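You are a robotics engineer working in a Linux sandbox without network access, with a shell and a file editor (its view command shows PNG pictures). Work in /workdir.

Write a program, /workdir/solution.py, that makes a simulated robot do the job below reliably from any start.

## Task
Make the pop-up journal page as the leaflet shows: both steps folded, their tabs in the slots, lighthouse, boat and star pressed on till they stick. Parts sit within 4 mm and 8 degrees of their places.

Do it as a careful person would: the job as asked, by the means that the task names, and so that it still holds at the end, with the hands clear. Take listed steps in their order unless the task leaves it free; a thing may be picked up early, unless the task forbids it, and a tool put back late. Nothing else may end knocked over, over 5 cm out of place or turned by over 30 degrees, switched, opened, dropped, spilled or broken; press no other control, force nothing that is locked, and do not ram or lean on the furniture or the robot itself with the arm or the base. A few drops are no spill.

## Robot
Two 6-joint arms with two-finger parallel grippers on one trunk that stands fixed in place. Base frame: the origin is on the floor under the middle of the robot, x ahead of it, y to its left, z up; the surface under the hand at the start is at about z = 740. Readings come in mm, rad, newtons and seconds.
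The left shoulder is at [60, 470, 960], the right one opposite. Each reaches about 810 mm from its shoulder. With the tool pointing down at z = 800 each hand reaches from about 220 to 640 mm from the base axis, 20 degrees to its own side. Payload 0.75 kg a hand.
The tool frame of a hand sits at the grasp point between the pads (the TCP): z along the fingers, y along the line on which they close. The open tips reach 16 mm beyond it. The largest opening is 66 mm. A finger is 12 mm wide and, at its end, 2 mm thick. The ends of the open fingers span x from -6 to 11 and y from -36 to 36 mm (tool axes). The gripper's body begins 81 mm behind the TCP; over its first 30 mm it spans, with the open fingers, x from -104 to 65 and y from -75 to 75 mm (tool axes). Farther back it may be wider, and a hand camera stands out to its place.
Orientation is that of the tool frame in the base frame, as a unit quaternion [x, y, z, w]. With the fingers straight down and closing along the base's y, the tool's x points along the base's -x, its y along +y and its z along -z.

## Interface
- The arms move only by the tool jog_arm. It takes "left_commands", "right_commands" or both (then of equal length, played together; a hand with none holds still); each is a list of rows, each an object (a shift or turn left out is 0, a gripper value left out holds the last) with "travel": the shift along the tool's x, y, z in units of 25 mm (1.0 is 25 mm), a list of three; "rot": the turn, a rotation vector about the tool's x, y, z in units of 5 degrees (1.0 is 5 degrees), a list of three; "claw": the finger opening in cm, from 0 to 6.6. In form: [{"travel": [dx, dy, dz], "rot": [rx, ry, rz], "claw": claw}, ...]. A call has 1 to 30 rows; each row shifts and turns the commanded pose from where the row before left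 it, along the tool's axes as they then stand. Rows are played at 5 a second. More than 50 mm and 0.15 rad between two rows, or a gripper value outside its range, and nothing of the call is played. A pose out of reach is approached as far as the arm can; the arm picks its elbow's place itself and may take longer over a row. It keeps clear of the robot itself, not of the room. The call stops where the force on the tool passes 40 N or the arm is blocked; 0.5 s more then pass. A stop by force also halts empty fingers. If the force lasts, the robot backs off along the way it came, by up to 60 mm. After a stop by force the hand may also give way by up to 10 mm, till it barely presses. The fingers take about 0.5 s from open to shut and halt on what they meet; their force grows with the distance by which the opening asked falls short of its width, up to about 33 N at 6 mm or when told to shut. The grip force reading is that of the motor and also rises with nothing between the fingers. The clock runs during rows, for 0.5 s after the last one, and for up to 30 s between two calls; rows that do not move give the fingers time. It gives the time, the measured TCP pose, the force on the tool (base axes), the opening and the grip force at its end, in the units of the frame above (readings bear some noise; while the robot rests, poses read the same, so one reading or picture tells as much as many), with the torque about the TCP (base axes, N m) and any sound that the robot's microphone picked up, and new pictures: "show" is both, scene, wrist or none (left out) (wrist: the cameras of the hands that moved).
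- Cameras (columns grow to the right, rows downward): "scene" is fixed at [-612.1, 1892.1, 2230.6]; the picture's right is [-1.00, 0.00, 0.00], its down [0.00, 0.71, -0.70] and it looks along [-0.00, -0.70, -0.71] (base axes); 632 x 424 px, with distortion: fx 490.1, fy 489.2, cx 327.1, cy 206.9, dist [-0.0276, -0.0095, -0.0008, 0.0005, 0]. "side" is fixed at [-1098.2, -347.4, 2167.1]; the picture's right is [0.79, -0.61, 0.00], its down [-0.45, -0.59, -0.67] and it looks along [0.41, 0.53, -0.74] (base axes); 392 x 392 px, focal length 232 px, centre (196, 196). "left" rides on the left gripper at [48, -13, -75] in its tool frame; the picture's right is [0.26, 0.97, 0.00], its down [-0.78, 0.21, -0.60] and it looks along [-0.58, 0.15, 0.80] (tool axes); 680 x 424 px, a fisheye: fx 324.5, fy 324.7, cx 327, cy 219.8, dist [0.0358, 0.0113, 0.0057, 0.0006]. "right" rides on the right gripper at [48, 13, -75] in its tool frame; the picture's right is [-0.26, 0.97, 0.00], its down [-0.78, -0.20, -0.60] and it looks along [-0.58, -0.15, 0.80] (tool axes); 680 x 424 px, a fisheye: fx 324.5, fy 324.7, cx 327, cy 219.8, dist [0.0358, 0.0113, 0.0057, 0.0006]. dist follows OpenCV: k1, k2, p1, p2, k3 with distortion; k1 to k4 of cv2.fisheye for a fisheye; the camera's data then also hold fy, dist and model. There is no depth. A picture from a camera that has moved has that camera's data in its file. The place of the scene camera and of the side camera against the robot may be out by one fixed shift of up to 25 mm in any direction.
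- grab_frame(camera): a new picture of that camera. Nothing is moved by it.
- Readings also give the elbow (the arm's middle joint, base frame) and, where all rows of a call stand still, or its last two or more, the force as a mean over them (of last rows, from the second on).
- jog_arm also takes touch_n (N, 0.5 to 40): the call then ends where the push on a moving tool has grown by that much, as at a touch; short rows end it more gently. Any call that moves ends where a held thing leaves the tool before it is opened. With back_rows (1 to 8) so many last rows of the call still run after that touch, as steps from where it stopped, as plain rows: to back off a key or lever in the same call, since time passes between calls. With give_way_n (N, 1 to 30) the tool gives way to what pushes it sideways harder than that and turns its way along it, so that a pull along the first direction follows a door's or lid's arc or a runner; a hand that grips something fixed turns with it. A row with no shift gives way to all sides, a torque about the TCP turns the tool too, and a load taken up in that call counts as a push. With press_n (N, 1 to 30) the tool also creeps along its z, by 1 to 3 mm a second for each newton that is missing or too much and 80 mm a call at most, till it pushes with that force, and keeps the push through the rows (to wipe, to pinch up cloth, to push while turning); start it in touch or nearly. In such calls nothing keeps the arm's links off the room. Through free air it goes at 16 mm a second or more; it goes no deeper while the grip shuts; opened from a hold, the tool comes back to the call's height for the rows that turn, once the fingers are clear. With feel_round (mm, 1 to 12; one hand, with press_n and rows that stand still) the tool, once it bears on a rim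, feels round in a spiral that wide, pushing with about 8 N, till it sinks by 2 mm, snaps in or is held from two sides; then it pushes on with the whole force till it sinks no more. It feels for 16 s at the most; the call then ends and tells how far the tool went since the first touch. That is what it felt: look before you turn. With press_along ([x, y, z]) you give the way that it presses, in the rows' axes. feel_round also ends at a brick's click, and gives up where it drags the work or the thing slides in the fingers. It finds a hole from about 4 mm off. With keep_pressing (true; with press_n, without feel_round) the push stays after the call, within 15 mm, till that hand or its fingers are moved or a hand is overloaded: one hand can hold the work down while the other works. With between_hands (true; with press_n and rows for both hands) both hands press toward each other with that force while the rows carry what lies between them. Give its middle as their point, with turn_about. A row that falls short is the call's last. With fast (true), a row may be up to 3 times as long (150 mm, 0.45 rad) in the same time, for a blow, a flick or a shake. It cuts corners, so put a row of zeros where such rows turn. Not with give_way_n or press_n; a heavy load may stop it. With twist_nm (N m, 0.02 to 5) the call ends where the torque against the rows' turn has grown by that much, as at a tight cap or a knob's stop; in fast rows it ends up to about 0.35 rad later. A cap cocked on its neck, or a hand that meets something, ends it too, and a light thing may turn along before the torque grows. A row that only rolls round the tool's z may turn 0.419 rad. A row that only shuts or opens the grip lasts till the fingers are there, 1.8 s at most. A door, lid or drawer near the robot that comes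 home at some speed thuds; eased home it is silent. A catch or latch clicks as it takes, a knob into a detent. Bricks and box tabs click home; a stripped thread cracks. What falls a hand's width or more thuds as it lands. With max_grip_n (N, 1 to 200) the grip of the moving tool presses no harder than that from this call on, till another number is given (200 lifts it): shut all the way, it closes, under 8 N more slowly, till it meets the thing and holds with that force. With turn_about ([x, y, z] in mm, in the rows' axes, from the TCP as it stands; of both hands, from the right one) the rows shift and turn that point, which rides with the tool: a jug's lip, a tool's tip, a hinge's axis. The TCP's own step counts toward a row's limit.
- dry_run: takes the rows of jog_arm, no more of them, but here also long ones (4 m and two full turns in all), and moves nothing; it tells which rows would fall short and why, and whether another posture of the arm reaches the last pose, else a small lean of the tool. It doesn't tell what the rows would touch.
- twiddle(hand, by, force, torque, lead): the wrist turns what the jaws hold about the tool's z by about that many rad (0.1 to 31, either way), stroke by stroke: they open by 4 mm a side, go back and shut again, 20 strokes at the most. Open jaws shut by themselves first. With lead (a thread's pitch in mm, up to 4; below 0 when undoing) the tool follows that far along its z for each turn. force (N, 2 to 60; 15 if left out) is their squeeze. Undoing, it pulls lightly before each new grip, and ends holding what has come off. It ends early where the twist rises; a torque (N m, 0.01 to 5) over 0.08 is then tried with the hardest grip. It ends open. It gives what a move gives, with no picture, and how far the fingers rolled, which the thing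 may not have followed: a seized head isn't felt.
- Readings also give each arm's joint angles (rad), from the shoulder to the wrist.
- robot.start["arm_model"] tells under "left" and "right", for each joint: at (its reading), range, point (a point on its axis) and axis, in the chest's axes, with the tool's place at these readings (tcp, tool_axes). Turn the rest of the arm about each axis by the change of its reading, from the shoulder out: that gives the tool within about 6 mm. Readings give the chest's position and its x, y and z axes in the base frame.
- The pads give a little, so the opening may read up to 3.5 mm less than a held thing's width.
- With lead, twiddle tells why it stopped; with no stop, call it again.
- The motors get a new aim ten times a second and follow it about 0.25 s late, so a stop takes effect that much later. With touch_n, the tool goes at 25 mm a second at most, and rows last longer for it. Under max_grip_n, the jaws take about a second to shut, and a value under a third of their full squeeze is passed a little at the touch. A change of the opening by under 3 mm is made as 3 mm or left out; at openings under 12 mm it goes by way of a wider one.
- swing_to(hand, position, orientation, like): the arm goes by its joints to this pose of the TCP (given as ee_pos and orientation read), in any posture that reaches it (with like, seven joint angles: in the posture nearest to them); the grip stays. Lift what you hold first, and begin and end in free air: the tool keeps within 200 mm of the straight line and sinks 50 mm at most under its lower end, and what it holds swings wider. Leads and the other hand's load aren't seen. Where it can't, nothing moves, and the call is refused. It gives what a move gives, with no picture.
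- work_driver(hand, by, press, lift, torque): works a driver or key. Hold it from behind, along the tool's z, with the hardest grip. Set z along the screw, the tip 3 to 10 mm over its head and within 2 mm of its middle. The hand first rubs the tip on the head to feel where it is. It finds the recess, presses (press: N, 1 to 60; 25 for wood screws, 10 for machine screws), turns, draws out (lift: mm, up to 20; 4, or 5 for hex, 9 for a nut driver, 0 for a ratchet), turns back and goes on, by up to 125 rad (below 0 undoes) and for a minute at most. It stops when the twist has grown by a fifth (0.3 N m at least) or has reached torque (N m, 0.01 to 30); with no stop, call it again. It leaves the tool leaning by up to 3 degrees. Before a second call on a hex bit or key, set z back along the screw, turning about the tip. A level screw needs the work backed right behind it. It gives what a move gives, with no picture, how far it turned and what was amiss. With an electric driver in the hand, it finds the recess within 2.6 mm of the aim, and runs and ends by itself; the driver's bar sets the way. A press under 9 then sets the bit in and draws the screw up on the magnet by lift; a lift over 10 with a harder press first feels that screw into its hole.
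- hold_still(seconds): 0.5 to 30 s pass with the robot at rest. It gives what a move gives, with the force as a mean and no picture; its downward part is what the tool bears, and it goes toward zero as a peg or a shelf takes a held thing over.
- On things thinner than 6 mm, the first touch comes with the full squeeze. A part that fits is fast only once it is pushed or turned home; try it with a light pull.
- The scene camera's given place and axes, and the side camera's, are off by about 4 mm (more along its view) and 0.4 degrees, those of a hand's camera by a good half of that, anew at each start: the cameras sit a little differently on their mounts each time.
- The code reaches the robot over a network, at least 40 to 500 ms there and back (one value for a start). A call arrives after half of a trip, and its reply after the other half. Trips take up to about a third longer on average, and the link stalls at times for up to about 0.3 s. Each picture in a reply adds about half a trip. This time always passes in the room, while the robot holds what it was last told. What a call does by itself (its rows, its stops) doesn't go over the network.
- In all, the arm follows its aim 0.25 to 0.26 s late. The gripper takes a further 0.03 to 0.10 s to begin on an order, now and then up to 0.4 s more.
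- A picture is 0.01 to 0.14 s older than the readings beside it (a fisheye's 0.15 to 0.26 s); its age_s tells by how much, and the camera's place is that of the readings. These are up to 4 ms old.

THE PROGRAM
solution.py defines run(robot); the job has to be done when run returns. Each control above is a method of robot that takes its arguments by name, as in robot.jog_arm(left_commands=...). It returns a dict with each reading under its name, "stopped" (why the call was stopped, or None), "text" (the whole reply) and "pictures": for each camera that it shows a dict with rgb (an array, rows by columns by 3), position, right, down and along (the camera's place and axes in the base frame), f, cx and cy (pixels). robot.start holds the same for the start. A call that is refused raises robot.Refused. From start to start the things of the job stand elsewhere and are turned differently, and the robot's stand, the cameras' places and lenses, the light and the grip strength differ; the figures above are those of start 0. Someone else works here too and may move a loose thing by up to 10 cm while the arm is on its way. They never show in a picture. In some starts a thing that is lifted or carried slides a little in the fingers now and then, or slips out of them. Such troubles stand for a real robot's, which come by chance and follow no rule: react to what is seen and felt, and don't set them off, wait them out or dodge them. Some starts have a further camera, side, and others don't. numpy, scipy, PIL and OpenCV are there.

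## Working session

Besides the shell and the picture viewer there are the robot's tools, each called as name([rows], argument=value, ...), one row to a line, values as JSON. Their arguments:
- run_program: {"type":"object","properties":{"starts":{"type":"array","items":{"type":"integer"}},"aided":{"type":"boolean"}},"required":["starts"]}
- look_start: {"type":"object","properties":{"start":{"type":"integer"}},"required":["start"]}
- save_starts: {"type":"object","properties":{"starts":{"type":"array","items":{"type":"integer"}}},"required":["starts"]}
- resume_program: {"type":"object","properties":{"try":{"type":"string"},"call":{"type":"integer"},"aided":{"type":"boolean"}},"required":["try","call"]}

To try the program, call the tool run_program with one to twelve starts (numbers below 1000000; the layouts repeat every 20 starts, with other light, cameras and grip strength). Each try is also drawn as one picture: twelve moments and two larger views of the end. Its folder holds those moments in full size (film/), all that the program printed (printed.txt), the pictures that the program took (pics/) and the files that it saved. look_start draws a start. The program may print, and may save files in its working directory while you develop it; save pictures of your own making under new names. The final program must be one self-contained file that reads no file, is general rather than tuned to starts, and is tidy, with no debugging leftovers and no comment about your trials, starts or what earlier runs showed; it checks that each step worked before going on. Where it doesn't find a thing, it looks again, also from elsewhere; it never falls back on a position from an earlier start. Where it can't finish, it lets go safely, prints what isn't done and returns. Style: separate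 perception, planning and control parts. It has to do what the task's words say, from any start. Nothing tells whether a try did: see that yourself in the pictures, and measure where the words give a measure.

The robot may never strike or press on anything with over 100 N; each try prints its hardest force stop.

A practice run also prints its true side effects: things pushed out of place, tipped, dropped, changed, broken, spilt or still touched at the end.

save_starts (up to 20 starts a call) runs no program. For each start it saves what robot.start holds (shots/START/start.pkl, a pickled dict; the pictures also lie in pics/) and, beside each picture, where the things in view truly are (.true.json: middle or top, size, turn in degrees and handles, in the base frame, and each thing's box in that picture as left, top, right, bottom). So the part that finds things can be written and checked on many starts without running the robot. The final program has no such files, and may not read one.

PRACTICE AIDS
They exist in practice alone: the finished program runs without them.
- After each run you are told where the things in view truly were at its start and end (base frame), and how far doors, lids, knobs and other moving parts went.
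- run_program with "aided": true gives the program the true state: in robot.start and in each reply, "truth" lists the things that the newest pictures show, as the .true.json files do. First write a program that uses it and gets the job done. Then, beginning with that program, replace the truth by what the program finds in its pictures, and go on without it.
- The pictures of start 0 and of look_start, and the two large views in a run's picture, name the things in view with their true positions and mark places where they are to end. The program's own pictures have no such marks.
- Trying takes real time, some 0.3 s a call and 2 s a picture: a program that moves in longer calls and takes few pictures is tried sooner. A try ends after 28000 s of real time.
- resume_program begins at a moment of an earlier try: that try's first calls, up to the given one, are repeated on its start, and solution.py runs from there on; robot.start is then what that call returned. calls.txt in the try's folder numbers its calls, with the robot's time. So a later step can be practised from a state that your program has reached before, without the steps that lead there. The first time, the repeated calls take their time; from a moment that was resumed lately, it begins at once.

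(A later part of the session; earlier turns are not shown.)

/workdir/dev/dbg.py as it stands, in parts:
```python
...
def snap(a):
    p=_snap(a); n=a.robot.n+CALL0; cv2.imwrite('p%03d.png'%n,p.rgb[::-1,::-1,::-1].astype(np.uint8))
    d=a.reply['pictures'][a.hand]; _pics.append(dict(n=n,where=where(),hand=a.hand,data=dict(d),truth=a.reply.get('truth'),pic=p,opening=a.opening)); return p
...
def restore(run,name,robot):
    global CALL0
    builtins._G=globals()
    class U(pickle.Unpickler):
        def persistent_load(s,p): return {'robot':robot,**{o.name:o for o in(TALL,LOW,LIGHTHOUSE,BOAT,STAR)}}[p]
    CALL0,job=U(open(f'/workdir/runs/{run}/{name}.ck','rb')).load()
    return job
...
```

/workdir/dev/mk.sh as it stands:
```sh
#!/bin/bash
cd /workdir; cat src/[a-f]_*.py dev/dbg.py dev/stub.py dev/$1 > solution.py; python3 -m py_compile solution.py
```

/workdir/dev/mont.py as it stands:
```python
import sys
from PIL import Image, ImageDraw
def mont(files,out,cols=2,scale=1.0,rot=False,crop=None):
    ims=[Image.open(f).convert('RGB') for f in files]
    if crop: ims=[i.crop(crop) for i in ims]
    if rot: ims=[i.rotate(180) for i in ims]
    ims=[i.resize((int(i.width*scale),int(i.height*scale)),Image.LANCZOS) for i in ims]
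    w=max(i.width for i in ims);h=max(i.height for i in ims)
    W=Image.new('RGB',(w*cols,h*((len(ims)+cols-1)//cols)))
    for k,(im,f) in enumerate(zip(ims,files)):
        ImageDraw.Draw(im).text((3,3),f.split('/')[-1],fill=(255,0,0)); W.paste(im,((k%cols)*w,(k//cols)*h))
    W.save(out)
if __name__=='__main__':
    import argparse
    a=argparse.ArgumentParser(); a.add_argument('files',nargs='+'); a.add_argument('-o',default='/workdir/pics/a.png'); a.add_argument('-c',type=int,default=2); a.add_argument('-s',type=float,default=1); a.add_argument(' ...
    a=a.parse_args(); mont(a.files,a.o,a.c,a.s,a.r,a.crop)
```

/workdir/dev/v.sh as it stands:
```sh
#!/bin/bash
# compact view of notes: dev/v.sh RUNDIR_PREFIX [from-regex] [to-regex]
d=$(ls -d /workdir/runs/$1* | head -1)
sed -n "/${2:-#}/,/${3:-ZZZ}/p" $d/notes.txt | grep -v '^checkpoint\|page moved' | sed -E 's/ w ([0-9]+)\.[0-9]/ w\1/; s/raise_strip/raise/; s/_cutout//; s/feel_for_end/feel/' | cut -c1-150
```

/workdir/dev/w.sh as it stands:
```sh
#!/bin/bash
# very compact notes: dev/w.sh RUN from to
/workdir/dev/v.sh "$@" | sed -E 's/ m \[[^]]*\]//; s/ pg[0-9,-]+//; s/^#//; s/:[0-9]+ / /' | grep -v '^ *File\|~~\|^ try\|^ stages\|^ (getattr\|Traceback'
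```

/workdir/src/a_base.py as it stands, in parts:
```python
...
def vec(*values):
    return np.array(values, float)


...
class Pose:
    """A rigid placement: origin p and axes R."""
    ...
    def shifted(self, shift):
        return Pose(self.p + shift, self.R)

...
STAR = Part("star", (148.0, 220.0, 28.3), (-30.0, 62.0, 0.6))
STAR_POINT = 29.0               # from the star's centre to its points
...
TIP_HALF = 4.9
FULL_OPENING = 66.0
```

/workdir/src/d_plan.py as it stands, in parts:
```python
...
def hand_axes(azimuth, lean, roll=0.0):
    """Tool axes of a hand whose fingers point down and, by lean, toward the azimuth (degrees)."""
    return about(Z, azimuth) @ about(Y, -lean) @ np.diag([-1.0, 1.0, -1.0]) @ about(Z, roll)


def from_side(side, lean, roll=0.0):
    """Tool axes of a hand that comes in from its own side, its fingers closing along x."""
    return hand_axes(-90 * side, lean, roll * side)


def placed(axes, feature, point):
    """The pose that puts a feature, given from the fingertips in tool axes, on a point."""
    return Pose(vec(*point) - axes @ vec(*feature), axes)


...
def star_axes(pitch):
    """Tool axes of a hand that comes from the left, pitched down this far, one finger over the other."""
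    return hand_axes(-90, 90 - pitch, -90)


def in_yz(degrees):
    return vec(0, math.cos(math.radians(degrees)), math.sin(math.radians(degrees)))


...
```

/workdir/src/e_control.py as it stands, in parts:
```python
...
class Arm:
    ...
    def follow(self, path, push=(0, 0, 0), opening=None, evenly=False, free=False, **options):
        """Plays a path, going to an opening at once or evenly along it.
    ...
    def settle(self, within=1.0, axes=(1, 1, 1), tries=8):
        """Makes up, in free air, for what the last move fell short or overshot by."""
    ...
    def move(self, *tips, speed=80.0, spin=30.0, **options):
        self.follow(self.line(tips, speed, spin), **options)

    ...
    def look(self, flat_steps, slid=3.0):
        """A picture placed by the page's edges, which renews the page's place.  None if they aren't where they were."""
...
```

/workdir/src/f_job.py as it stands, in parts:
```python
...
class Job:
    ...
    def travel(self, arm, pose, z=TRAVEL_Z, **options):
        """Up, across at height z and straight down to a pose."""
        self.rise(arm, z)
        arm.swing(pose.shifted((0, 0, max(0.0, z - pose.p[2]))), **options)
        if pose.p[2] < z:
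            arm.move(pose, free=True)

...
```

```bash
cd /workdir && dev/w.sh 044 | sed -E 's/ tab.*\]//' | tr '\n' ';' | cut -c1-9000
```

```text
148 push_over r [119 -64 128] w0 [32 59 25];149 push_over r [120 -62 18] w0 [32 66 25];150 push_over r [78 -61 36] w0 [82 60 25];151 push_over r [112 -61 26] w0 [82 60 25];152 push_over r [122 -58 127] w66 [84 60 25];153 push_over r [125 -61 132] w66 [84 60 25];154 push_over r [50 -127 130] w66 [84 60 25];155 push_over r [48 -127 84] w66 [84 60 25];156 push_over r [48 -127 84] w66 [84 60 25];157 tuck_in r [48 -126 129] w66 [84 60 25];158 tuck_in r [54 -63 129] w66 [84 60 25];159 tuck_in r [52 -62 85] w66 [84 60 25];160 tuck_in r [46 -61 54] w66 [84 76 33];161 tuck_in r [46 -61 38] w66 [84 91 36];162 tuck_in r [46 -61 30] w66 [84 98 36];163 tuck_in r [45 -61 24] w66 [84 102 36];164 tuck_in r [41 -61 21] w66 [84 102 38];165 tuck_in r [41 -61 18] w66 [84 103 39];166 tuck_in r [41 -60 16] w66 [84 104 40];168 tuck_in l [-3 76 3] w0 [88 88 89];169 tuck_in r [43 -63 23] w55 [88 88 90];170 tuck_in r [43 -62 11] w54 [86 94 87] click;171 tuck_in r [43 -61 9] w54 [86 94 87];172 tuck_in r [44 -60 9] w66 [86 94 87];173 tuck_in r [42 -62 97] w66 [86 94 87];174 r [40 -63 126] w66 [86 94 87];175 r [54 -126 130] w66 [86 94 87];176 r [51 -129 86] w66 [86 94 87];177 r [51 -129 85] w66 [86 94 87];178 r [51 -130 85] w66 [86 94 87];179 unhold l [-3 77 4] w0 [86 94 87];180 unhold l [-8 82 16] w0 [86 94 87];181 l [-7 80 165] w0;182 l [32 331 254] w65;183 draw_page r [54 -127 98] w66;184 draw_page r [41 -34 101] w66;185 draw_page r [40 -35 46] w66;186 draw_page r [45 -39 45] w66;187 draw_page r [43 -38 46] w66;188 draw_page r [42 -36 16] w66;189 draw_page r [41 -37 15] w53;190 draw_page r [41 -37 15] w53;191 draw_page r [68 -39 16] w53;192 draw_page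 r [67 -37 16] w53;193 draw_page r [67 -38 16] w66;194 draw_page r [67 -40 86] w66;195 r [39 -38 165] w66;196 r [31 -330 253] w66;197 find l [-53 217 164] w65 [-9.7 220.8 -1.6] yaw 3.0 tilt 85 [84 95 85];198 find l [-56 220 103] w65 [-9.7 220.8 -1.6] yaw 3.0 tilt 85 [84 95 85];199 find l [-56 220 103] w65 [-9.7 220.8 -1.6] yaw 3.0 tilt 85 [84 95 85];expected [10.4 216.7 -1.8] true [-9.7 220.8 -1.6];200 take l [-55 218 127] w65 [-9.7 220.8 -1.6] yaw 3.0 tilt 85 [84 95 85];201 take l [11 215 125] w35 [-9.7 220.8 -1.6] yaw 3.0 tilt 85 [84 95 85];202 take l [10 217 104] w35 [-9.7 220.8 -1.6] yaw 3.0 tilt 85 [84 95 85];203 take l [9 218 68] w35 [-9.7 220.8 -1.6] yaw 3.0 tilt 85 [84 95 85];204 take l [10 218 70] w35 [-9.7 220.8 -1.6] yaw 3.0 tilt 85 [84 95 85];205 take l [10 216 72] w1 [-7.6 220.9 -1.8] yaw 3.0 tilt 90 [84 95 85];206 take l [10 216 72] w1 [-7.6 220.9 -1.8] yaw 3.0 tilt 90 [84 95 85];207 take l [9 217 96] w1 [-8.6 221.9 22.2] yaw 3.0 tilt 90 [84 95 85];208 stand l [10 215 132] w1 [-7.5 219.9 58.2] yaw 3.0 tilt 90 [84 95 85];209 stand l [11 57 131] w1 [9.2 62.6 58.3] yaw 4.0 tilt 93 [84 95 85];210 stand l [11 57 130] w1 [9.2 62.6 57.3] yaw 4.0 tilt 93 [84 95 85];211 stand l [11 57 130] w1 [9.2 62.6 57.3] yaw 4.0 tilt 93 [84 95 85];212 stand l [11 60 77] w1 [15.2 61.8 3.3] yaw 0.0 tilt 93 [84 95 85];213 stand l [13 60 77] w1 [17.2 61.9 4.3] yaw 0.0 tilt 93 [84 95 85];214 stand l [12 58 76] w1 [16.3 60.8 2.3] yaw 0.0 tilt 93 [84 95 85];215 stand l [13 59 77] w1 [16.3 60.8 3.3] yaw 0.0 tilt 93 [84 95 85];216 stand l [13 59 77] w1 [17.3 60.9 3.3] yaw 0.0 tilt 93 [84 95 85];expected [16.3 58.8 4.8] true [17.3 60.9 3.3];grip [0.1 -0.2 0.1 -0.1 0 0 ];217 stand l [25 56 76] w1 [29.4 58.5 2.3] yaw 0.0 tilt 93 [84 95 85];218 stand l [26 58 73] w1 [29.4 59.5 0.3] yaw 0.0 tilt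 93 [84 95 85];219 stand l [23 57 75] w1 [27.4 59.4 1.3] yaw 0.0 tilt 93 [84 95 85];220 stand l [24 57 74] w1 [28.4 59.4 0.3] yaw 0.0 tilt 93 [84 95 85];221 stand l [24 58 74] w1 [29.2 60.4 0.3] yaw 0.0 tilt 94 [84 95 85];222 stand l [24 58 74] w12 [27.9 59.5 0.2] yaw 10.0 tilt 90 [84 95 85];223 stand l [22 59 66] w12 [26.9 57.2 0.5] yaw 11.0 tilt 96 [84 95 85];224 stand l [20 61 59] w12 [27.5 57.4 -0.3] yaw 11.0 tilt 98 [84 95 85];225 stand l [22 59 59] w12 [27.7 57.3 0.6] yaw 11.0 tilt 97 [84 95 85];226 press l [30 56 63] w12 [27 57.5 0.2] yaw 11.0 tilt 90 [84 95 85];227 press l [53 59 64] w60 [27.9 58 0.4] yaw 11.0 tilt 85 [84 95 85];228 press l [54 59 26] w60 [27.9 58 0.4] yaw 11.0 tilt 85 [84 95 85];229 press l [51 59 24] w48 [28.1 57.2 0.5] yaw 7.0 tilt 84 [84 95 85];230 press l [50 59 25] w41 [30.7 58.9 0.3] yaw 0.0 tilt 86 [84 95 86];231 press l [49 59 26] w41 [30.7 58.9 0.3] yaw 0.0 tilt 86 [84 95 86];232 press l [49 59 26] w60 [30.7 58.9 0.3] yaw 0.0 tilt 86 [84 95 86];233 press l [50 58 115] w60 [30.7 58.9 0.3] yaw 0.0 tilt 86 [84 95 86];234 l [50 58 165] w60;235 l [34 328 252] w66;236 find r [-62 -219 164] w66 [17.4 -217.4 -1.8] yaw 3.0 tilt 90 [86 94 88];237 find r [-62 -221 108] w66 [17.4 -217.4 -1.8] yaw 3.0 tilt 90 [86 94 88];238 find r [-62 -221 108] w66 [17.4 -217.4 -1.8] yaw 3.0 tilt 90;expected [3.2 -218 0.7] true [17.4 -217.4 -1.8];239 take r [-60 -221 125] w66 [17.4 -217.4 -1.8] yaw 3.0 tilt 90;240 take r [3 -216 124] w36 [17.4 -217.4 -1.8] yaw 3.0 tilt 90;241 take r [2 -220 93] w36 [17.4 -217.4 -1.8] yaw 3.0 tilt 90;242 take r [4 -218 57] w36 [17.4 -217.4 -1.8] yaw 3.0 tilt 90;243 take r [3 -217 58] w36 [17.4 -217.4 -1.8] yaw 3.0 tilt 90;244 take r [5 -218 59] w0 [17 -217.4 -0.8] yaw 3.0 tilt 91;245 take r [5 -218 59] w0 [17 -217.4 -0.8] yaw 3.0 tilt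 91;246 take r [4 -220 83] w0 [14.5 -219.5 23.2] yaw 3.0 tilt 90;247 stand r [4 -219 117] w0 [14.5 -218.5 57.2] yaw 4.0 tilt 90;248 stand r [-4 -49 116] w0 [7.3 -48.7 56.2] yaw 1.0 tilt 93;249 stand r [-4 -49 116] w0 [7.3 -48.7 56.2] yaw 1.0 tilt 93;250 stand r [-3 -49 116] w0 [7.3 -48.7 56.2] yaw 1.0 tilt 93 [86 94 88];251 stand r [1 -55 61] w0 [5.6 -52.9 1.2] yaw 0.0 tilt 93 [86 94 88];252 stand r [-1 -53 61] w0 [2.5 -52 1.2] yaw 0.0 tilt 93 [86 94 88];253 stand r [1 -53 62] w0 [4.5 -51.9 1.2] yaw 0.0 tilt 93 [86 94 88];254 stand r [-1 -52 62] w0 [2.4 -50 2.2] yaw 0.0 tilt 93 [86 94 88];255 stand r [-1 -52 62] w0 [2.5 -51 2.2] yaw 0.0 tilt 93 [86 94 88];expected [1.3 -51.7 5.1] true [2.5 -51 2.2];grip [-0.1 -0.1 0.2 0 0 -0 ];256 stand r [8 -52 60] w0 [12.5 -51.5 0.2] yaw 0.0 tilt 93 [86 94 88];257 stand r [10 -51 61] w0 [13.4 -49.5 0.2] yaw 0.0 tilt 93 [86 94 88];258 stand r [11 -50 60] w0 [14.4 -49.4 0.2] yaw 0.0 tilt 93 [86 94 88];259 stand r [11 -50 60] w0 [14.4 -49.4 0.2] yaw 0.0 tilt 93 [86 94 88];260 stand r [10 -52 60] w0 [13.5 -51.5 0.2] yaw 0.0 tilt 93 [86 94 88];261 stand r [10 -52 60] w0 [13.5 -51.5 0.2] yaw 0.0 tilt 93 [86 94 88];262 stand r [9 -55 52] w12 [13.7 -51.4 0.2] yaw 0.0 tilt 90 [86 94 88];263 stand r [10 -56 48] w12 [13.7 -51.4 0.2] yaw 0.0 tilt 90 [86 94 88];264 stand r [8 -59 42] w12 [13.7 -51.4 0.2] yaw 0.0 tilt 90 [86 94 88];265 stand r [9 -58 42] w12 [13.7 -51.4 0.2] yaw 0.0 tilt 90 [86 94 88];266 press r [17 -54 47] w12 [13.7 -51.4 0.2] yaw 0.0 tilt 90 [86 94 88];267 press r [43 -55 49] w65 [13.7 -51.4 0.2] yaw 0.0 tilt 90 [86 94 88];268 press r [41 -54 17] w65 [13.7 -51.4 0.2] yaw 0.0 tilt 90 [86 94 88];269 press r [41 -54 16] w62 [14 -51.1 0.5] yaw 0.0 tilt 82 [86 94 88];270 press r [41 -54 16] w55 [16.5 -51.1 0.2] yaw 0.0 tilt 88 [86 93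 88];271 press r [41 -54 16] w55 [16.5 -51.1 0.2] yaw 0.0 tilt 88 [86 93 88];272 press r [41 -55 16] w66 [16.5 -51.1 0.2] yaw -1.0 tilt 88 [86 93 88];273 press r [43 -54 108] w66 [16.5 -51.1 0.2] yaw -1.0 tilt 88 [86 93 88];274 r [43 -52 162] w66;275 r [33 -333 253] w66;276 find l [22 221 164] w66 [96.3 226.3 28.2] yaw 3.0 tilt 0;277 find l [22 221 132] w66 [96.3 226.3 28.2] yaw 3.0 tilt 0;278 find l [22 221 132] w66 [96.3 226.3 28.2] yaw 3.0 tilt 0;expected [88.2 223.2 28.4] true [96.3 226.3 28.2];279 take_star l [87 271 130] w13 [96.3 226.3 28.2] yaw 3.0 tilt 0;280 take_star l [86 271 25] w13 [96.3 226.3 28.2] yaw 3.0 tilt 0;281 take_star l [83 270 25] w13 [96.3 226.3 28.2] yaw 3.0 tilt 0;282 take_star l [87 269 27] w13 [96.3 226.3 28.2] yaw 3.0 tilt 0;283 take_star l [87 269 24] w13 [96.3 226.3 28.2] yaw 3.0 tilt 0;284 take_star l [85 257 23] w13 [96.3 226.3 28.2] yaw 3.0 tilt 0;285 take_star l [86 242 28] w13 [93.3 228.1 28.2] yaw 4.0 tilt 0;286 take_star l [87 244 27] w13 [93.3 228.1 28.2] yaw 4.0 tilt 0;287 take_star l [87 244 25] w13 [93.3 228.1 28.2] yaw 4.0 tilt 0;288 take_star l [87 243 27] w6 [93.3 228.1 28.2] yaw 4.0 tilt 0;289 take_star l [87 243 27] w6 [93.3 228.1 28.2] yaw 4.0 tilt 0;290 take_star l [87 237 47] w0 [92.7 223 37.2] yaw 3.0 tilt 30;291 take_star l [87 236 48] w0 [92.7 223 37.2] yaw 3.0 tilt 30;292 take_star l [88 236 77] w0 [93.5 225.1 64.2] yaw 4.0 tilt 41;293 lay_star l [-28 61 48] w0 [-21.5 49.6 32.2] yaw 1.0 tilt 51;294 lay_star l [-28 65 47] w0 [-21.8 53.6 31.2] yaw 1.0 tilt 51;295 lay_star l [-30 67 48] w0 [-22.9 55.5 32.2] yaw 1.0 tilt 51;296 lay_star l [-30 64 51] w0 [-22.7 52.5 35.2] yaw 1.0 tilt 51;297 lay_star l [-31 65 50] w0 [-23.8 53.5 35.2] yaw 1.0 tilt 50;298 lay_star r [-19 -50 166] w66 [-23.9 54.5 34.2] yaw 1.0 tilt 51;299 lay_star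 r [-18 -49 115] w66 [-24.9 54.4 34.2] yaw 1.0 tilt 51;300 lay_star r [-18 -49 115] w66 [-24.9 54.4 34.2] yaw 1.0 tilt 51;301 lay_sta
```

```bash
cd /workdir && dev/w.sh 044 '#301' | tr '\n' ';' | cut -c1-3500; grep 'page moved' runs/044_start0/notes.txt; python3 dev/mont.py runs/044_start0/p300.png runs/044_start0/p302.png runs/044_start0/p278.png runs/044_start0/p352.png -c 2 -s 1 || ls runs/044_start0
```

```text
301 lay_star l [-31 66 49] w0 [-24.9 54.4 33.2] yaw 1.0 tilt 51;302 lay_star l [-26 67 49] w0 [-24.9 54.4 33.2] yaw 1.0 tilt 51;expected None true [-24.9 54.4 33.2];star [-24.9 54.4 33.2] [51 0.4 0.9] foot off [5.5 3.2 10.1];303 lay_star r [-13 -50 163] w66 [-24.9 54.4 33.2] yaw 1.0 tilt 51;304 lay_star r [35 -331 252] w66 [-24.9 55.4 33.2] yaw 1.0 tilt 51;305 lay_star l [-32 73 32] w0 [-30.1 57 19.2] yaw 1.0 tilt 40;306 lay_star l [-32 70 36] w11 [-30.1 57 19.2] yaw 0.0 tilt 40;307 lay_star l [-30 82 10] w11 [-32.5 63.9 8.2] yaw -11.0 tilt 21;308 lay_star l [-30 79 8] w19 [-34.7 65.7 5.2] yaw -16.0 tilt 10;309 lay_star l [-30 75 7] w27 [-34.7 65.7 6.2] yaw -16.0 tilt 12;310 lay_star l [-31 74 6] w31 [-34.6 64.7 7.2] yaw -16.0 tilt 14;311 lay_star l [-30 74 3] w31 [-34.6 64.7 7.2] yaw -16.0 tilt 14;312 lay_star l [-31 75 2] w31 [-34.6 64.7 5.2] yaw -16.0 tilt 0;313 lay_star l [-33 81 2] w43 [-35.1 65.7 1.2] yaw -16.0 tilt 0;314 lay_star l [-29 81 33] w43 [-35.1 65.7 1.2] yaw -16.0 tilt 0;315 press_star l [-31 61 11] w11 [-35.1 65.7 1.2] yaw -16.0 tilt 0;316 press_star l [-32 62 2] w0 [-35.1 65.7 1.2] yaw -16.0 tilt 0;317 press_star l [-32 63 1] w0 [-35.1 65.7 1.2] yaw -16.0 tilt 0;318 press_star l [-32 63 1] w0 [-35.1 65.7 1.2] yaw -16.0 tilt 0;319 press_star l [-32 62 10] w0 [-35.2 66.7 1.2] yaw -16.0 tilt 0;320 press_star l [-30 76 10] w0 [-35.2 66.7 1.2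] yaw -16.0 tilt 0;321 press_star l [-31 77 1] w0 [-35.2 66.7 1.2] yaw -16.0 tilt 0;322 press_star l [-31 77 1] w0 [-35.2 66.7 1.2] yaw -16.0 tilt 0;323 press_star l [-31 77 1] w0 [-35.2 66.7 1.2] yaw -16.0 tilt 0;324 press_star l [-30 75 8] w0 [-35.2 66.7 1.2] yaw -16.0 tilt 0;325 press_star l [-42 60 11] w0 [-35.2 66.7 1.2] yaw -16.0 tilt 0;326 press_star l [-43 63 1] w0 [-35.2 66.7 1.2] yaw -16.0 tilt 0;327 press_star l [-43 63 1] w0 [-35.2 66.7 1.2] yaw -16.0 tilt 0;328 press_star l [-43 63 1] w0 [-35.2 66.7 1.2] yaw -16.0 tilt 0;329 press_star l [-42 62 9] w0 [-35.1 65.7 1.2] yaw -16.0 tilt 0;330 press_star l [-29 49 9] w0 [-35.1 65.7 1.2] yaw -16.0 tilt 0;331 press_star l [-29 50 1] w0 [-35.1 65.7 1.2] yaw -16.0 tilt 0;332 press_star l [-29 50 1] w0 [-35.1 65.7 1.2] yaw -16.0 tilt 0;333 press_star l [-29 50 1] w0 [-35.1 65.7 1.2] yaw -16.0 tilt 0;334 press_star l [-28 49 9] w0 [-35.2 66.7 1.2] yaw -16.0 tilt 0;335 press_star l [-22 62 10] w0 [-35.2 66.7 1.2] yaw -16.0 tilt 0;336 press_star l [-22 63 1] w0 [-35.2 66.7 1.2] yaw -16.0 tilt 0;337 press_star l [-22 63 1] w0 [-35.2 66.7 1.2] yaw -16.0 tilt 0;338 press_star l [-22 63 1] w0 [-35.2 66.7 1.2] yaw -16.0 tilt 0;339 press_star l [-22 63 11] w0 [-35.1 65.7 1.2] yaw -16.0 tilt 0;340 l [-21 61 166] w0;341 l [29 329 253] w66;342 l [8 21 162] w66;343 l [10 18 130] w66;344 l [10 18 129] w66;345 l [10 18 128] w66;346 l [13 20 164] w66;347 l [32 330 253] w66;348 r [11 -22 165] w66;349 r [10 -19 128] w66;350 r [10 -19 127] w66;351 r [15 -21 164] w66;352 r [36 -330 252] w66;
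 look 100 page moved [2.8 -1.6 -0.4] [-1.1] fit off [-0.1 -0.1 -0.2] [0 -0 -0]
 look 106 page moved [-0.7 -0.6 -0.2] [-0.9] fit off [-0.2 -0 -0 ] [-0 -0.1 -0 ]
 look 64 page moved [2.4 -1.6 0.2] [-4.6] fit off [-2.2 -0 -0.3] [-0 -0.6 -0 ]
 look 62 page moved [-7.1 0.5 0.1] [-0.7] fit off [-2 -0.9 -0.3] [0.1 -0.5 -0 ]
 look 85 page moved [-2.1 -0.8 0.1] [-0.9] fit off [-0.5 -0.5 -0.2] [0.1 -0.1 -0 ]
 look 101 page moved [-4.6 -1.4 -0 ] [-0.1] fit off [-0.4 0.3 -0.9] [-0.2 -0.2 0 ]
 look 87 page moved [-5.4 -0.8 -0.2] [-2.3] fit off [-0.1 0.1 0 ] [-0 -0 -0]
 look 83 page moved [-3.4 0.1 0.3] [-2.1] fit off [-0.3 0.7 0 ] [-0.1 -0.1 -0 ]
calls.txt
film
film.png
last.ck
lay_star.ck
notes.txt
p156.png
p178.png
p199.png
p211.png
p216.png
p238.png
p250.png
p255.png
p278.png
p300.png
p301.png
p302.png
p345.png
p350.png
parkL.ck
parkR.ck
pics
pics.pkl
press_cutout.boat.ck
press_cutout.lh.ck
press_star.ck
printed.txt
push_over.low.ck
room.ck
solution.py
stand_cutout.boat.ck
stand_cutout.lh.ck
take_cutout.boat.ck
take_cutout.lh.ck
take_star.ck
tuck_in.low.ck
unhold.low.ck
view.low.ckTraceback (most recent call last):
  File "/workdir/dev/mont.py", line 16, in <module>
    a=a.parse_args(); mont(a.files,a.o,a.c,a.s,a.r,a.crop)
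                      ~~~~^^^^^^^^^^^^^^^^^^^^^^^^^^^^^^^^
  File "/workdir/dev/mont.py", line 4, in mont
    ims=[Image.open(f).convert('RGB') for f in files]
         ~~~~~~~~~~^^^
    fp = builtins.open(filename, "rb")
FileNotFoundError: [Errno 2] No such file or directory: 'runs/044_start0/p352.png'
```

```bash
cd /workdir && grep checkpoint runs/044_start0/notes.txt | tr '\n' ';'; cat > dev/g4.py <<'E'
def body(robot):
    job=restore('044_start0','lay_star',robot)
    WATCH[0]=STAR
    arm=job.arms[1]
    def at(x,y,z): return Pose((x,y,z),hand_axes(0,0))
    arm.move(at(-35,104,20),opening=0,free=True)
    arm.move(at(-35,104,5),free=True); arm.settle()
    arm.move(at(-35,104,0),speed=10,push=(0,0,-1.5))
    for y in (98,95,92,89,86,83):
        arm.move(at(-35,y,0),speed=10,push=(0,-1,-1.5))
    arm.move(at(-35,90,20))
E
dev/mk.sh g4.py
```

```text
checkpoint push_over.low 156;checkpoint tuck_in.low 173;checkpoint view.low 178;checkpoint unhold.low 180;checkpoint parkL 182;checkpoint room 194;checkpoint parkR 196;checkpoint take_cutout.lh 207;checkpoint stand_cutout.lh 225;checkpoint press_cutout.lh 233;checkpoint parkL 235;checkpoint take_cutout.boat 246;checkpoint stand_cutout.boat 265;checkpoint press_cutout.boat 273;checkpoint parkR 275;checkpoint take_star 292;checkpoint lay_star 314;checkpoint press_star 339;checkpoint parkL 341;checkpoint last 352;
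```

resume_program(try="044_start0", call=314, aided=true)

```text
start 0: the program ran to its end; ended at 616 s after 12 calls; force stops 0; side effects: none; picture: runs/045_start0/film.png
truly, at the start (base frame, mm): gummed lighthouse cutout middle [302.0, 250.0, 796.0], turned -90.0 degrees; gummed boat cutout middle [300.0, -190.0, 783.0], turned -90.0 degrees; gummed paper star middle [400.0, 250.0, 779.0], turned -90.0 degrees; pop-up page low step back middle [341.0, -22.0, 750.0], turned to 0.1 degrees (shut 90.0, open 0.0); pop-up page middle [252.0, 30.0, 750.0], turned -90.0 degrees; pop-up page low step top middle [386.0, -22.0, 750.0], turned to 0.0 degrees (shut 90.0, open 0.0); pop-up project board middle [330.0, 30.0, 759.0], turned -90.0 degrees; pop-up page tall step back middle [348.0, 88.0, 750.0], turned to 0.1 degrees (shut 90.0, open 0.0); pop-up page low step face middle [431.0, -22.0, 750.0], turned to 0.0 degrees (shut 90.0, open 0.0); pop-up page tall step top middle [393.0, 88.0, 750.0], turned to 0.0 degrees (shut 90.0, open 0.0); pop-up page tall step face middle [438.0, 88.0, 750.0], turned to 0.0 degrees (shut 90.0, open 0.0); cotton cloth middle [498.0, 569.0, 759.0], its own corners [[570.0, 681.0, 755.0], [473.0, 645.0, 741.0], [364.0, 637.0, 741.0], [544.0, 463.0, 741.0]], 31% lying open; pop-up leaflet middle [613.0, 28.0, 873.0], turned -90.0 degrees
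truly, at the end (base frame, mm): gummed lighthouse cutout middle [331.0, 72.0, 798.0], turned -95.0 degrees; gummed boat cutout middle [306.0, -36.0, 785.0], turned -95.0 degrees; gummed paper star middle [263.0, 86.0, 752.0], turned -111.0 degrees; pop-up page tall step face middle [332.0, 72.0, 776.0], turned to 85.7 degrees (shut 90.0, open 0.0); pop-up page tall step top middle [353.0, 70.0, 802.0], turned to 95.2 degrees (shut 90.0, open 0.0); pop-up page middle [292.0, 17.0, 750.0], turned -95.0 degrees; pop-up page tall step back middle [369.0, 69.0, 776.0], turned to 84.5 degrees (shut 90.0, open 0.0); pop-up project board middle [332.0, 30.0, 759.0], turned -90.0 degrees; pop-up page low step face middle [307.0, -36.0, 770.0], turned to 88.2 degrees (shut 90.0, open 0.0); pop-up page low step top middle [334.0, -38.0, 788.0], turned to 93.3 degrees (shut 90.0, open 0.0); pop-up page low step back middle [359.0, -41.0, 769.0], turned to 86.0 degrees (shut 90.0, open 0.0); pop-up leaflet middle [613.0, 28.0, 873.0], turned -90.0 degrees
truly, parts that move: pop-up page low step back turns from 90 (shut) to 0 (open) degrees: 0.1 at the start, 0.1 to 87.6 on the way, 86 at the end; pop-up page low step top turns from 90 (shut) to 0 (open) degrees: 0 at the start, 0 to 103.8 on the way, 93.3 at the end; pop-up page tall step back turns from 90 (shut) to 0 (open) degrees: 0.1 at the start, 0.1 to 84.5 on the way, 84.5 at the end; pop-up page low step face turns from 90 (shut) to 0 (open) degrees: 0 at the start, 0 to 91.8 on the way, 88.2 at the end; pop-up page tall step top turns from 90 (shut) to 0 (open) degrees: 0 at the start, 0 to 95.5 on the way, 95.2 at the end; pop-up page tall step face turns from 90 (shut) to 0 (open) degrees: 0 at the start, 0 to 85.9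 on the way, 85.7 at the end
```

```bash
cd /workdir && dev/v.sh 045
```

```text
#315 l [-36 103 22] m [-1.1 -0.7 2 ] w22 pg290,28,-6 [-35.1 65.7 1.2] yaw -16.0 tilt 0
#316 l [-36 105 5] m [-1.5 0.7 -0.5] w0 pg290,28,-6 [-35.1 65.7 1.2] yaw -16.0 tilt 0
#317 l [-35 105 6] m [0.3 0.8 0.8] w0 pg290,28,-6 [-35.1 65.7 1.2] yaw -16.0 tilt 0
#318 l [-35 104 6] m [0.1 -0.4 0.8] w0 pg290,28,-6 [-35.1 65.7 1.2] yaw -16.0 tilt 0
#319 l [-35 103 0] m [0.3 -0.7 0.3] w0 pg290,28,-6 [-35.1 65.7 1.2] yaw -16.0 tilt 0
#320 l [-35 96 0] m [0.1 -1.8 0.3] w0 pg290,27,-5 [-33.9 66.3 1.2] yaw -17.0 tilt 0
#321 l [-36 92 0] m [-0.6 -2.8 0.3] w0 pg290,26,-5 [-33.9 66.3 1.2] yaw -17.0 tilt 0
#322 l [-35 91 0] m [-0.2 -0.9 0.4] w0 pg290,25,-5 [-33.9 66.3 1.2] yaw -17.0 tilt 0
#323 l [-36 86 1] m [-1.3 -2.6 0.5] w0 pg291,22,-5 [-34.9 66.2 1.2] yaw -16.0 tilt 0
#324 l [-36 85 0] m [-1 -0.6 0.5] w0 pg291,21,-5 [-33.9 66.3 1.2] yaw -16.0 tilt 0
#325 l [-37 81 0] m [-1.5 -2.2 0.3] w0 pg292,17,-5 [-34.9 66.2 1.2] yaw -16.0 tilt 0
#326 l [-34 90 20] m [0.8 -0.3 0.4] w0 pg292,17,-5 [-34.9 66.2 1.2] yaw -16.0 tilt 0
```

```bash
cd /workdir && cat > dev/g4.py <<'E'
def body(robot):
    job=restore('044_start0','lay_star',robot)
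    WATCH[0]=STAR
    arm=job.arms[1]; o=job.arms[-1]
    pose=placed(hand_axes(106,40),(TIP_HALF,0,0),(-25,-70,0))
    job.travel(o,pose.shifted((0,0,8)),opening=0); o.settle(2); o.move(pose,speed=15); o.follow([o.goal]*3,push=(0,0,-18))
    def at(x,y,z): return Pose((x,y,z),hand_axes(0,0))
    arm.move(at(-35,104,20),opening=0,free=True)
    arm.move(at(-35,104,5),free=True); arm.settle()
    arm.move(at(-35,104,0),speed=10,push=(0,0,-1.5))
    for y in (98,95,92,89,86,83):
        arm.move(at(-35,y,0),speed=10,push=(0,-1,-1.5))
    arm.move(at(-35,90,20))
E
dev/mk.sh g4.py
```

```text
(no output)
```

resume_program(try="044_start0", call=314, aided=true)

```text
start 0: the program ran to its end; ended at 629 s after 18 calls; force stops 0; side effects: popup page is still touched; picture: runs/046_start0/film.png
truly, at the start (base frame, mm): gummed lighthouse cutout middle [302.0, 250.0, 796.0], turned -90.0 degrees; gummed boat cutout middle [300.0, -190.0, 783.0], turned -90.0 degrees; gummed paper star middle [400.0, 250.0, 779.0], turned -90.0 degrees; pop-up page low step back middle [341.0, -22.0, 750.0], turned to 0.1 degrees (shut 90.0, open 0.0); pop-up page middle [252.0, 30.0, 750.0], turned -90.0 degrees; pop-up page low step top middle [386.0, -22.0, 750.0], turned to 0.0 degrees (shut 90.0, open 0.0); pop-up project board middle [330.0, 30.0, 759.0], turned -90.0 degrees; pop-up page tall step back middle [348.0, 88.0, 750.0], turned to 0.1 degrees (shut 90.0, open 0.0); pop-up page low step face middle [431.0, -22.0, 750.0], turned to 0.0 degrees (shut 90.0, open 0.0); pop-up page tall step top middle [393.0, 88.0, 750.0], turned to 0.0 degrees (shut 90.0, open 0.0); pop-up page tall step face middle [438.0, 88.0, 750.0], turned to 0.0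 degrees (shut 90.0, open 0.0); cotton cloth middle [498.0, 569.0, 759.0], its own corners [[570.0, 681.0, 755.0], [473.0, 645.0, 741.0], [364.0, 637.0, 741.0], [544.0, 463.0, 741.0]], 31% lying open; pop-up leaflet middle [613.0, 28.0, 873.0], turned -90.0 degrees
truly, at the end (base frame, mm): gummed lighthouse cutout middle [331.0, 83.0, 798.0], turned -96.0 degrees; gummed boat cutout middle [304.0, -25.0, 785.0], turned -96.0 degrees; gummed paper star middle [263.0, 97.0, 752.0], turned -112.0 degrees; pop-up page low step face middle [306.0, -26.0, 770.0], turned to 88.2 degrees (shut 90.0, open 0.0); pop-up page low step top middle [332.0, -28.0, 788.0], turned to 93.2 degrees (shut 90.0, open 0.0); pop-up page middle [291.0, 28.0, 750.0], turned -96.0 degrees; pop-up page tall step face middle [331.0, 82.0, 776.0], turned to 85.7 degrees (shut 90.0, open 0.0); pop-up page low step back middle [357.0, -31.0, 769.0], turned to 85.9 degrees (shut 90.0, open 0.0); pop-up page tall step top middle [352.0, 80.0, 802.0], turned to 95.2 degrees (shut 90.0, open 0.0); pop-up project board middle [332.0, 30.0, 759.0], turned -90.0 degrees; pop-up page tall step back middle [369.0, 79.0, 776.0], turned to 84.5 degrees (shut 90.0, open 0.0); pop-up leaflet middle [613.0, 28.0, 873.0], turned -90.0 degrees
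truly, parts that move: pop-up page low step back turns from 90 (shut) to 0 (open) degrees: 0.1 at the start, 0.1 to 86 on the way, 85.9 at the end; pop-up page low step top turns from 90 (shut) to 0 (open) degrees: 0 at the start, 0 to 93.3 on the way, 93.2 at the end; pop-up page tall step back turns from 90 (shut) to 0 (open) degrees: 0.1 at the start, 0.1 to 84.5 on the way, 84.5 at the end; pop-up page low step face turns from 90 (shut) to 0 (open) degrees: 0 at the start, 0 to 88.2 on the way, 88.2 at the end; pop-up page tall step top turns from 90 (shut) to 0 (open) degrees: 0 at the start, 0 to 95.2 on the way, 95.2 at the end; pop-up page tall step face turns from 90 (shut) to 0 (open) degrees: 0 at the start, 0 to 85.7 on the way, 85.7 at the end
```

```bash
cd /workdir && dev/v.sh 046 | tail -9
```

```text
#324 l [-36 104 5] m [-1 0.3 0.2] w0 pg290,28,-6 [-35.2 66.7 1.2] yaw -16.0 tilt 0
#325 l [-37 106 0] m [-1.9 2.1 0.3] w0 pg290,28,-6 [-35.2 66.7 1.2] yaw -16.0 tilt 0
#326 l [-36 97 1] m [-0.8 -1 0.9] w0 pg290,28,-6 [-34.2 66.8 1.2] yaw -16.0 tilt 0
#327 l [-36 93 1] m [-0.8 -1.6 1.1] w0 pg291,28,-6 [-35.2 66.7 1.2] yaw -16.0 tilt 0
#328 l [-36 93 0] m [-0.7 0.6 0.2] w0 pg291,28,-6 [-35.2 66.7 1.2] yaw -16.0 tilt 0
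#329 l [-36 92 0] m [-0.5 3.5 0.2] w0 pg291,28,-6 [-35.2 66.7 1.2] yaw -16.0 tilt 0
#330 l [-35 92 0] m [-0.5 6.3 0.1] w0 pg291,28,-6 [-35.1 65.7 1.2] yaw -16.0 tilt 0
#331 l [-36 92 0] m [-0.6 9.2 0.2] w0 pg291,28,-6 [-35.1 65.7 1.2] yaw -16.0 tilt 0
#332 l [-35 91 20] m [-0.4 1.4 0.1] w0 pg291,28,-6 [-35.1 65.7 1.2] yaw -16.0 tilt 0
```

```bash
cd /workdir && cat > dev/g4.py <<'E'
def body(robot):
    job=restore('044_start0','take_star',robot)
    WATCH[0]=STAR
    self=job
    arm, foot = self.arms[1], vec(*STAR.place) - STAR_POINT * Y
    def carried(degrees, opening=0.0):
        return placed(star_axes(43), (0, opening / 2, -8.6), foot + 2 * STAR_POINT * in_yz(degrees))
    hover = carried(48).shifted((0, 0, 12))
    arm.move(hover.shifted((20, 150, 55)), hover.shifted((0, 0, 25)), hover, free=True)
    arm.settle()
    o=arm.partner
    self.travel(o, Pose((-15, -50, 115), from_side(-1, 15)), opening=FULL_OPENING)
    o.look(self.flat); arm.look(self.flat)
    arm.move(hover); arm.settle()
    arm.move(carried(45), carried(40), speed=15); o.snap()
    arm.move(carried(38, 12), speed=30, opening=12); o.snap()
    for d in (33,28,23,18,13,9):
        arm.move(carried(d,12),speed=15); o.snap()
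E
dev/mk.sh g4.py
```

```text
(no output)
```

resume_program(try="044_start0", call=292, aided=true)

```text
start 0: the program ran to its end; ended at 601 s after 33 calls; force stops 0; side effects: popup star is still touched; picture: runs/047_start0/film.png
truly, at the start (base frame, mm): gummed lighthouse cutout middle [302.0, 250.0, 796.0], turned -90.0 degrees; gummed boat cutout middle [300.0, -190.0, 783.0], turned -90.0 degrees; gummed paper star middle [400.0, 250.0, 779.0], turned -90.0 degrees; pop-up page low step back middle [341.0, -22.0, 750.0], turned to 0.1 degrees (shut 90.0, open 0.0); pop-up page middle [252.0, 30.0, 750.0], turned -90.0 degrees; pop-up page low step top middle [386.0, -22.0, 750.0], turned to 0.0 degrees (shut 90.0, open 0.0); pop-up project board middle [330.0, 30.0, 759.0], turned -90.0 degrees; pop-up page tall step back middle [348.0, 88.0, 750.0], turned to 0.1 degrees (shut 90.0, open 0.0); pop-up page low step face middle [431.0, -22.0, 750.0], turned to 0.0 degrees (shut 90.0, open 0.0); pop-up page tall step top middle [393.0, 88.0, 750.0], turned to 0.0 degrees (shut 90.0, open 0.0); pop-up page tall step face middle [438.0, 88.0, 750.0], turned to 0.0 degrees (shut 90.0, open 0.0); cotton cloth middle [498.0, 569.0, 759.0], its own corners [[570.0, 681.0, 755.0], [473.0, 645.0, 741.0], [364.0, 637.0, 741.0], [544.0, 463.0, 741.0]], 31% lying open; pop-up leaflet middle [613.0, 28.0, 873.0], turned -90.0 degrees
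truly, at the end (base frame, mm): gummed lighthouse cutout middle [328.0, 86.0, 798.0], turned -93.0 degrees; gummed boat cutout middle [307.0, -22.0, 785.0], turned -93.0 degrees; gummed paper star middle [272.0, 95.0, 755.0], turned -94.0 degrees; pop-up page tall step face middle [328.0, 86.0, 776.0], turned to 85.7 degrees (shut 90.0, open 0.0); pop-up page tall step top middle [349.0, 85.0, 802.0], turned to 95.2 degrees (shut 90.0, open 0.0); pop-up page middle [290.0, 30.0, 750.0], turned -93.0 degrees; pop-up page tall step back middle [365.0, 84.0, 776.0], turned to 84.5 degrees (shut 90.0, open 0.0); pop-up project board middle [331.0, 31.0, 759.0], turned -90.0 degrees; pop-up page low step top middle [335.0, -24.0, 788.0], turned to 93.3 degrees (shut 90.0, open 0.0); pop-up page low step face middle [308.0, -23.0, 770.0], turned to 88.1 degrees (shut 90.0, open 0.0); pop-up page low step back middle [359.0, -26.0, 769.0], turned to 85.8 degrees (shut 90.0, open 0.0); pop-up leaflet middle [613.0, 28.0, 873.0], turned -90.0 degrees
truly, parts that move: pop-up page low step back turns from 90 (shut) to 0 (open) degrees: 0.1 at the start, 0.1 to 87.6 on the way, 85.8 at the end; pop-up page low step top turns from 90 (shut) to 0 (open) degrees: 0 at the start, 0 to 103.8 on the way, 93.3 at the end; pop-up page tall step back turns from 90 (shut) to 0 (open) degrees: 0.1 at the start, 0.1 to 84.5 on the way, 84.5 at the end; pop-up page low step face turns from 90 (shut) to 0 (open) degrees: 0 at the start, 0 to 91.8 on the way, 88.1 at the end; pop-up page tall step top turns from 90 (shut) to 0 (open) degrees: 0 at the start, 0 to 95.5 on the way, 95.2 at the end; pop-up page tall step face turns from 90 (shut) to 0 (open) degrees: 0 at the start, 0 to 85.9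 on the way, 85.7 at the end
```

```bash
cd /workdir && dev/v.sh 047 | grep ' l \[' | tail -12; ls runs/047_start0/p*.png | tail -9 | xargs python3 dev/mont.py -c 3 -s 0.75
```

```text
#305 body:408 l [-28 65 50] m [2 -0.6 0 ] w0 pg292,30,-3 [-19.9 54 35.2] yaw 1.0 tilt 51
#306 body:408 l [-28 65 50] m [2.2 -0.7 0.1] w0 pg292,30,-3 [-19.9 54 35.2] yaw 1.0 tilt 51
#307 body:409 l [-29 63 51] m [1.5 -2.6 0.9] w0 pg292,30,-3 [-19.7 51 36.2] yaw 1.0 tilt 50
#308 body:409 l [-30 65 50] m [-0.2 -0.4 0.4] w0 pg292,30,-3 [-21.8 52.9 35.2] yaw 0.0 tilt 50
#309 body:410 l [-30 72 29] m [-0.3 0.7 -3.2] w0 pg292,30,-3 [-22 55.9 18.2] yaw 0.0 tilt 37
#312 body:411 l [-28 68 32] m [1.6 -0 -3 ] w11 pg292,30,-3 [-20 56 17.2] yaw 1.0 tilt 36
#314 body:413 l [-29 71 29] m [0.9 0.2 -1.7] w11 pg292,30,-3 [-21.1 58 16.2] yaw 0.0 tilt 32
#316 body:413 l [-30 74 24] m [0.1 0.3 -2.4] w11 pg292,30,-3 [-22.2 59.9 13.2] yaw 0.0 tilt 26
#318 body:413 l [-30 78 20] m [0.5 1.6 -1.7] w11 pg292,30,-3 [-21.3 63 12.2] yaw -1.0 tilt 21
#320 body:413 l [-31 79 15] m [-0.6 1.3 -2.5] w11 pg291,30,-3 [-21.4 64 9.2] yaw -1.0 tilt 6
#322 body:413 l [-31 80 10] m [-0.6 0.8 -2.5] w11 pg291,31,-3 [-22.3 62.9 5.2] yaw -1.0 tilt 0
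#324 body:413 l [-29 79 6] m [0.9 -0.5 -1.8] w11 pg290,30,-3 [-21.4 64 4.2] yaw -1.0 tilt 0
```

View /workdir/pics/a.png

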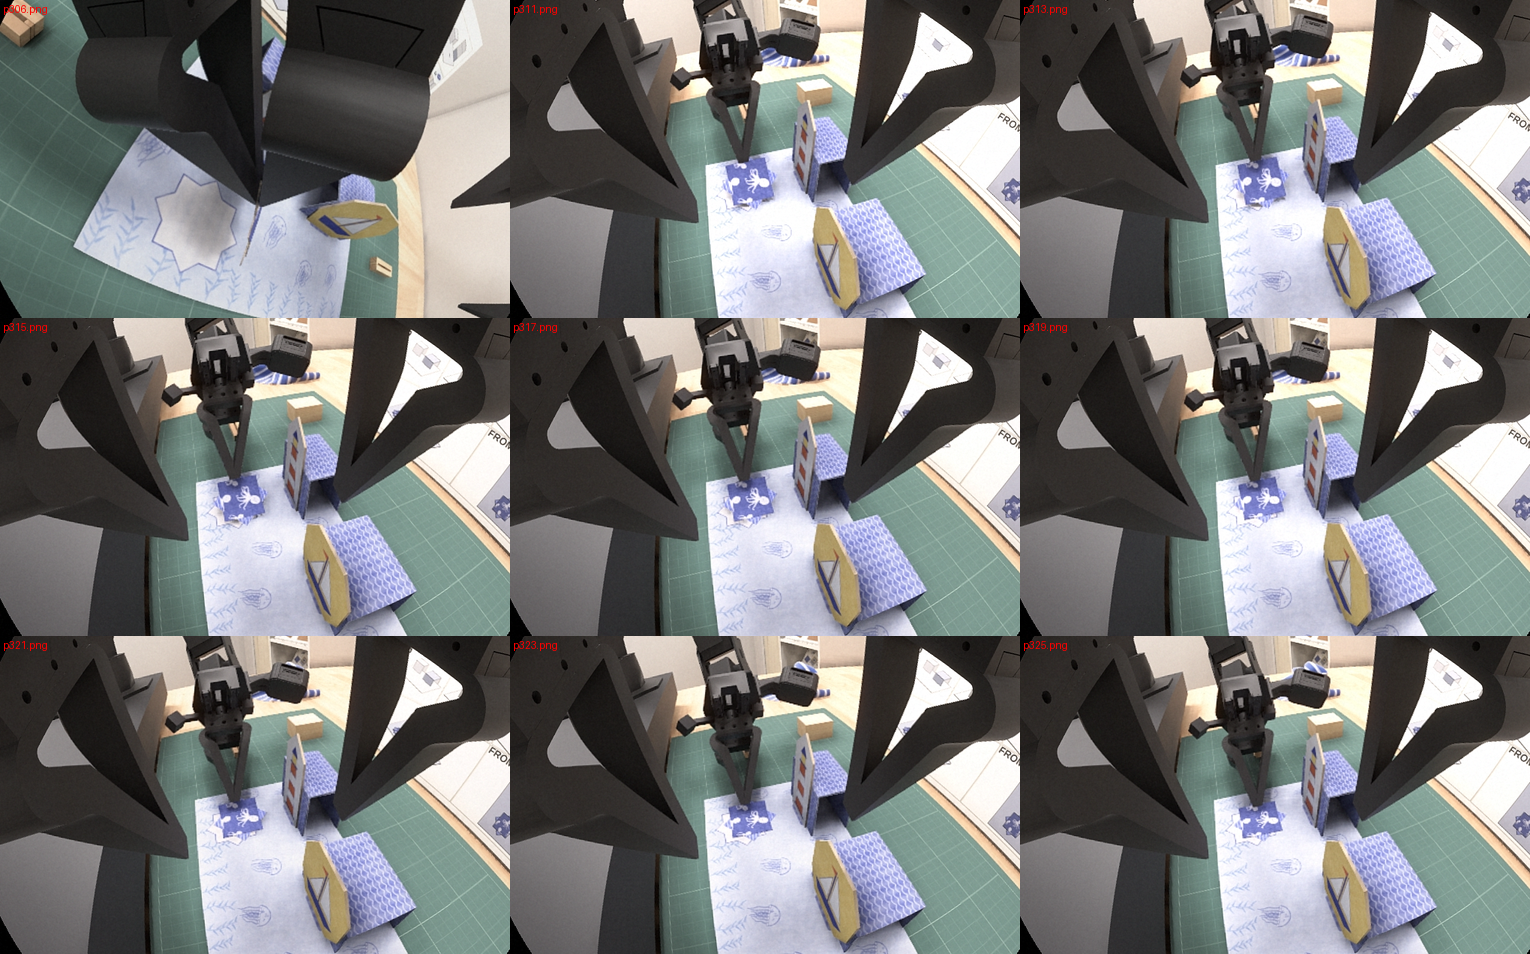

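```bash
cd /workdir && grep -n 'look\|^#29[3-9]\|^#30[0-6]' runs/047_start0/notes.txt | cut -c1-170; python3 dev/mont.py runs/047_start0/p306.png runs/044_start0/p301.png -c 2 -s 1.1
```

```text
1:#293 body:404 l [-26 68 31] m [4.4 2.1 -19.1] w 0.8 pg292,30,-3 [-17.8 53.1 19.2] yaw 0.0 tilt 40
2:#294 body:405 l [-27 69 32] m [3.4 3.7 -18.3] w 0.8 pg292,30,-3 [-18.9 55.1 19.2] yaw 0.0 tilt 41
3:#295 body:405 l [-29 68 33] m [1.4 2.5 -16.5] w 0.8 pg292,30,-3 [-19.9 55 20.2] yaw 0.0 tilt 44
4:#296 body:405 l [-30 67 35] m [-0.2 1.2 -14.8] w 0.8 pg292,30,-3 [-21.9 53.9 21.2] yaw 0.0 tilt 47
5:#297 body:405 l [-29 65 39] m [0.7 -1 -10.9] w 0.8 pg292,30,-3 [-20.8 53 24.2] yaw 1.0 tilt 51
6:#298 body:405 l [-31 67 39] m [-0.8 1.4 -10.3] w 0.8 pg292,30,-3 [-23 55.9 24.2] yaw 0.0 tilt 51
7:#299 body:405 l [-30 65 42] m [0.3 -0.8 -7.5] w 0.8 pg292,30,-3 [-21.9 53.9 27.2] yaw 1.0 tilt 50
8:#300 body:405 l [-31 66 44] m [-0.8 0.4 -5.4] w 0.8 pg292,30,-3 [-22.9 54.9 29.2] yaw 0.0 tilt 51
9:#301 body:405 l [-30 66 48] m [0.2 0 -1.4] w 0.8 pg292,30,-3 [-21.9 54.9 33.2] yaw 0.0 tilt 51
10:#302 body:407 r [-18 -51 166] m [-2.5 -0.7 0.6] w 66.0 pg292,30,-3 [-19.9 54 34.2] yaw 1.0 tilt 51
11:#303 body:407 r [-18 -49 114] m [-3 1.3 -0.7] w 66.0 pg292,30,-3 [-19.9 54 34.2] yaw 1.0 tilt 51
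12:#304 body:408 r [-18 -49 114] m [-3.1 1.3 -0.9] w 66.0 pg292,30,-3 [-19.9 54 34.2] yaw 1.0 tilt 51
13: look 85 page moved [-3.4 -0.2 0.2] [-0.5] fit off [-0.5 -0.2 -0.3] [0 -0.1 -0 ]
14:#305 body:408 l [-28 65 50] m [2 -0.6 0 ] w 0.8 pg292,30,-3 [-19.9 54 35.2] yaw 1.0 tilt 51
15:#306 body:408 l [-28 65 50] m [2.2 -0.7 0.1] w 0.8 pg292,30,-3 [-19.9 54 35.2] yaw 1.0 tilt 51
16: look 54 page moved [0.3 -0.5 -0.2] [0.1] fit off [0.2 0.3 -0.8] [-0.2 -0.1 0 ]
```

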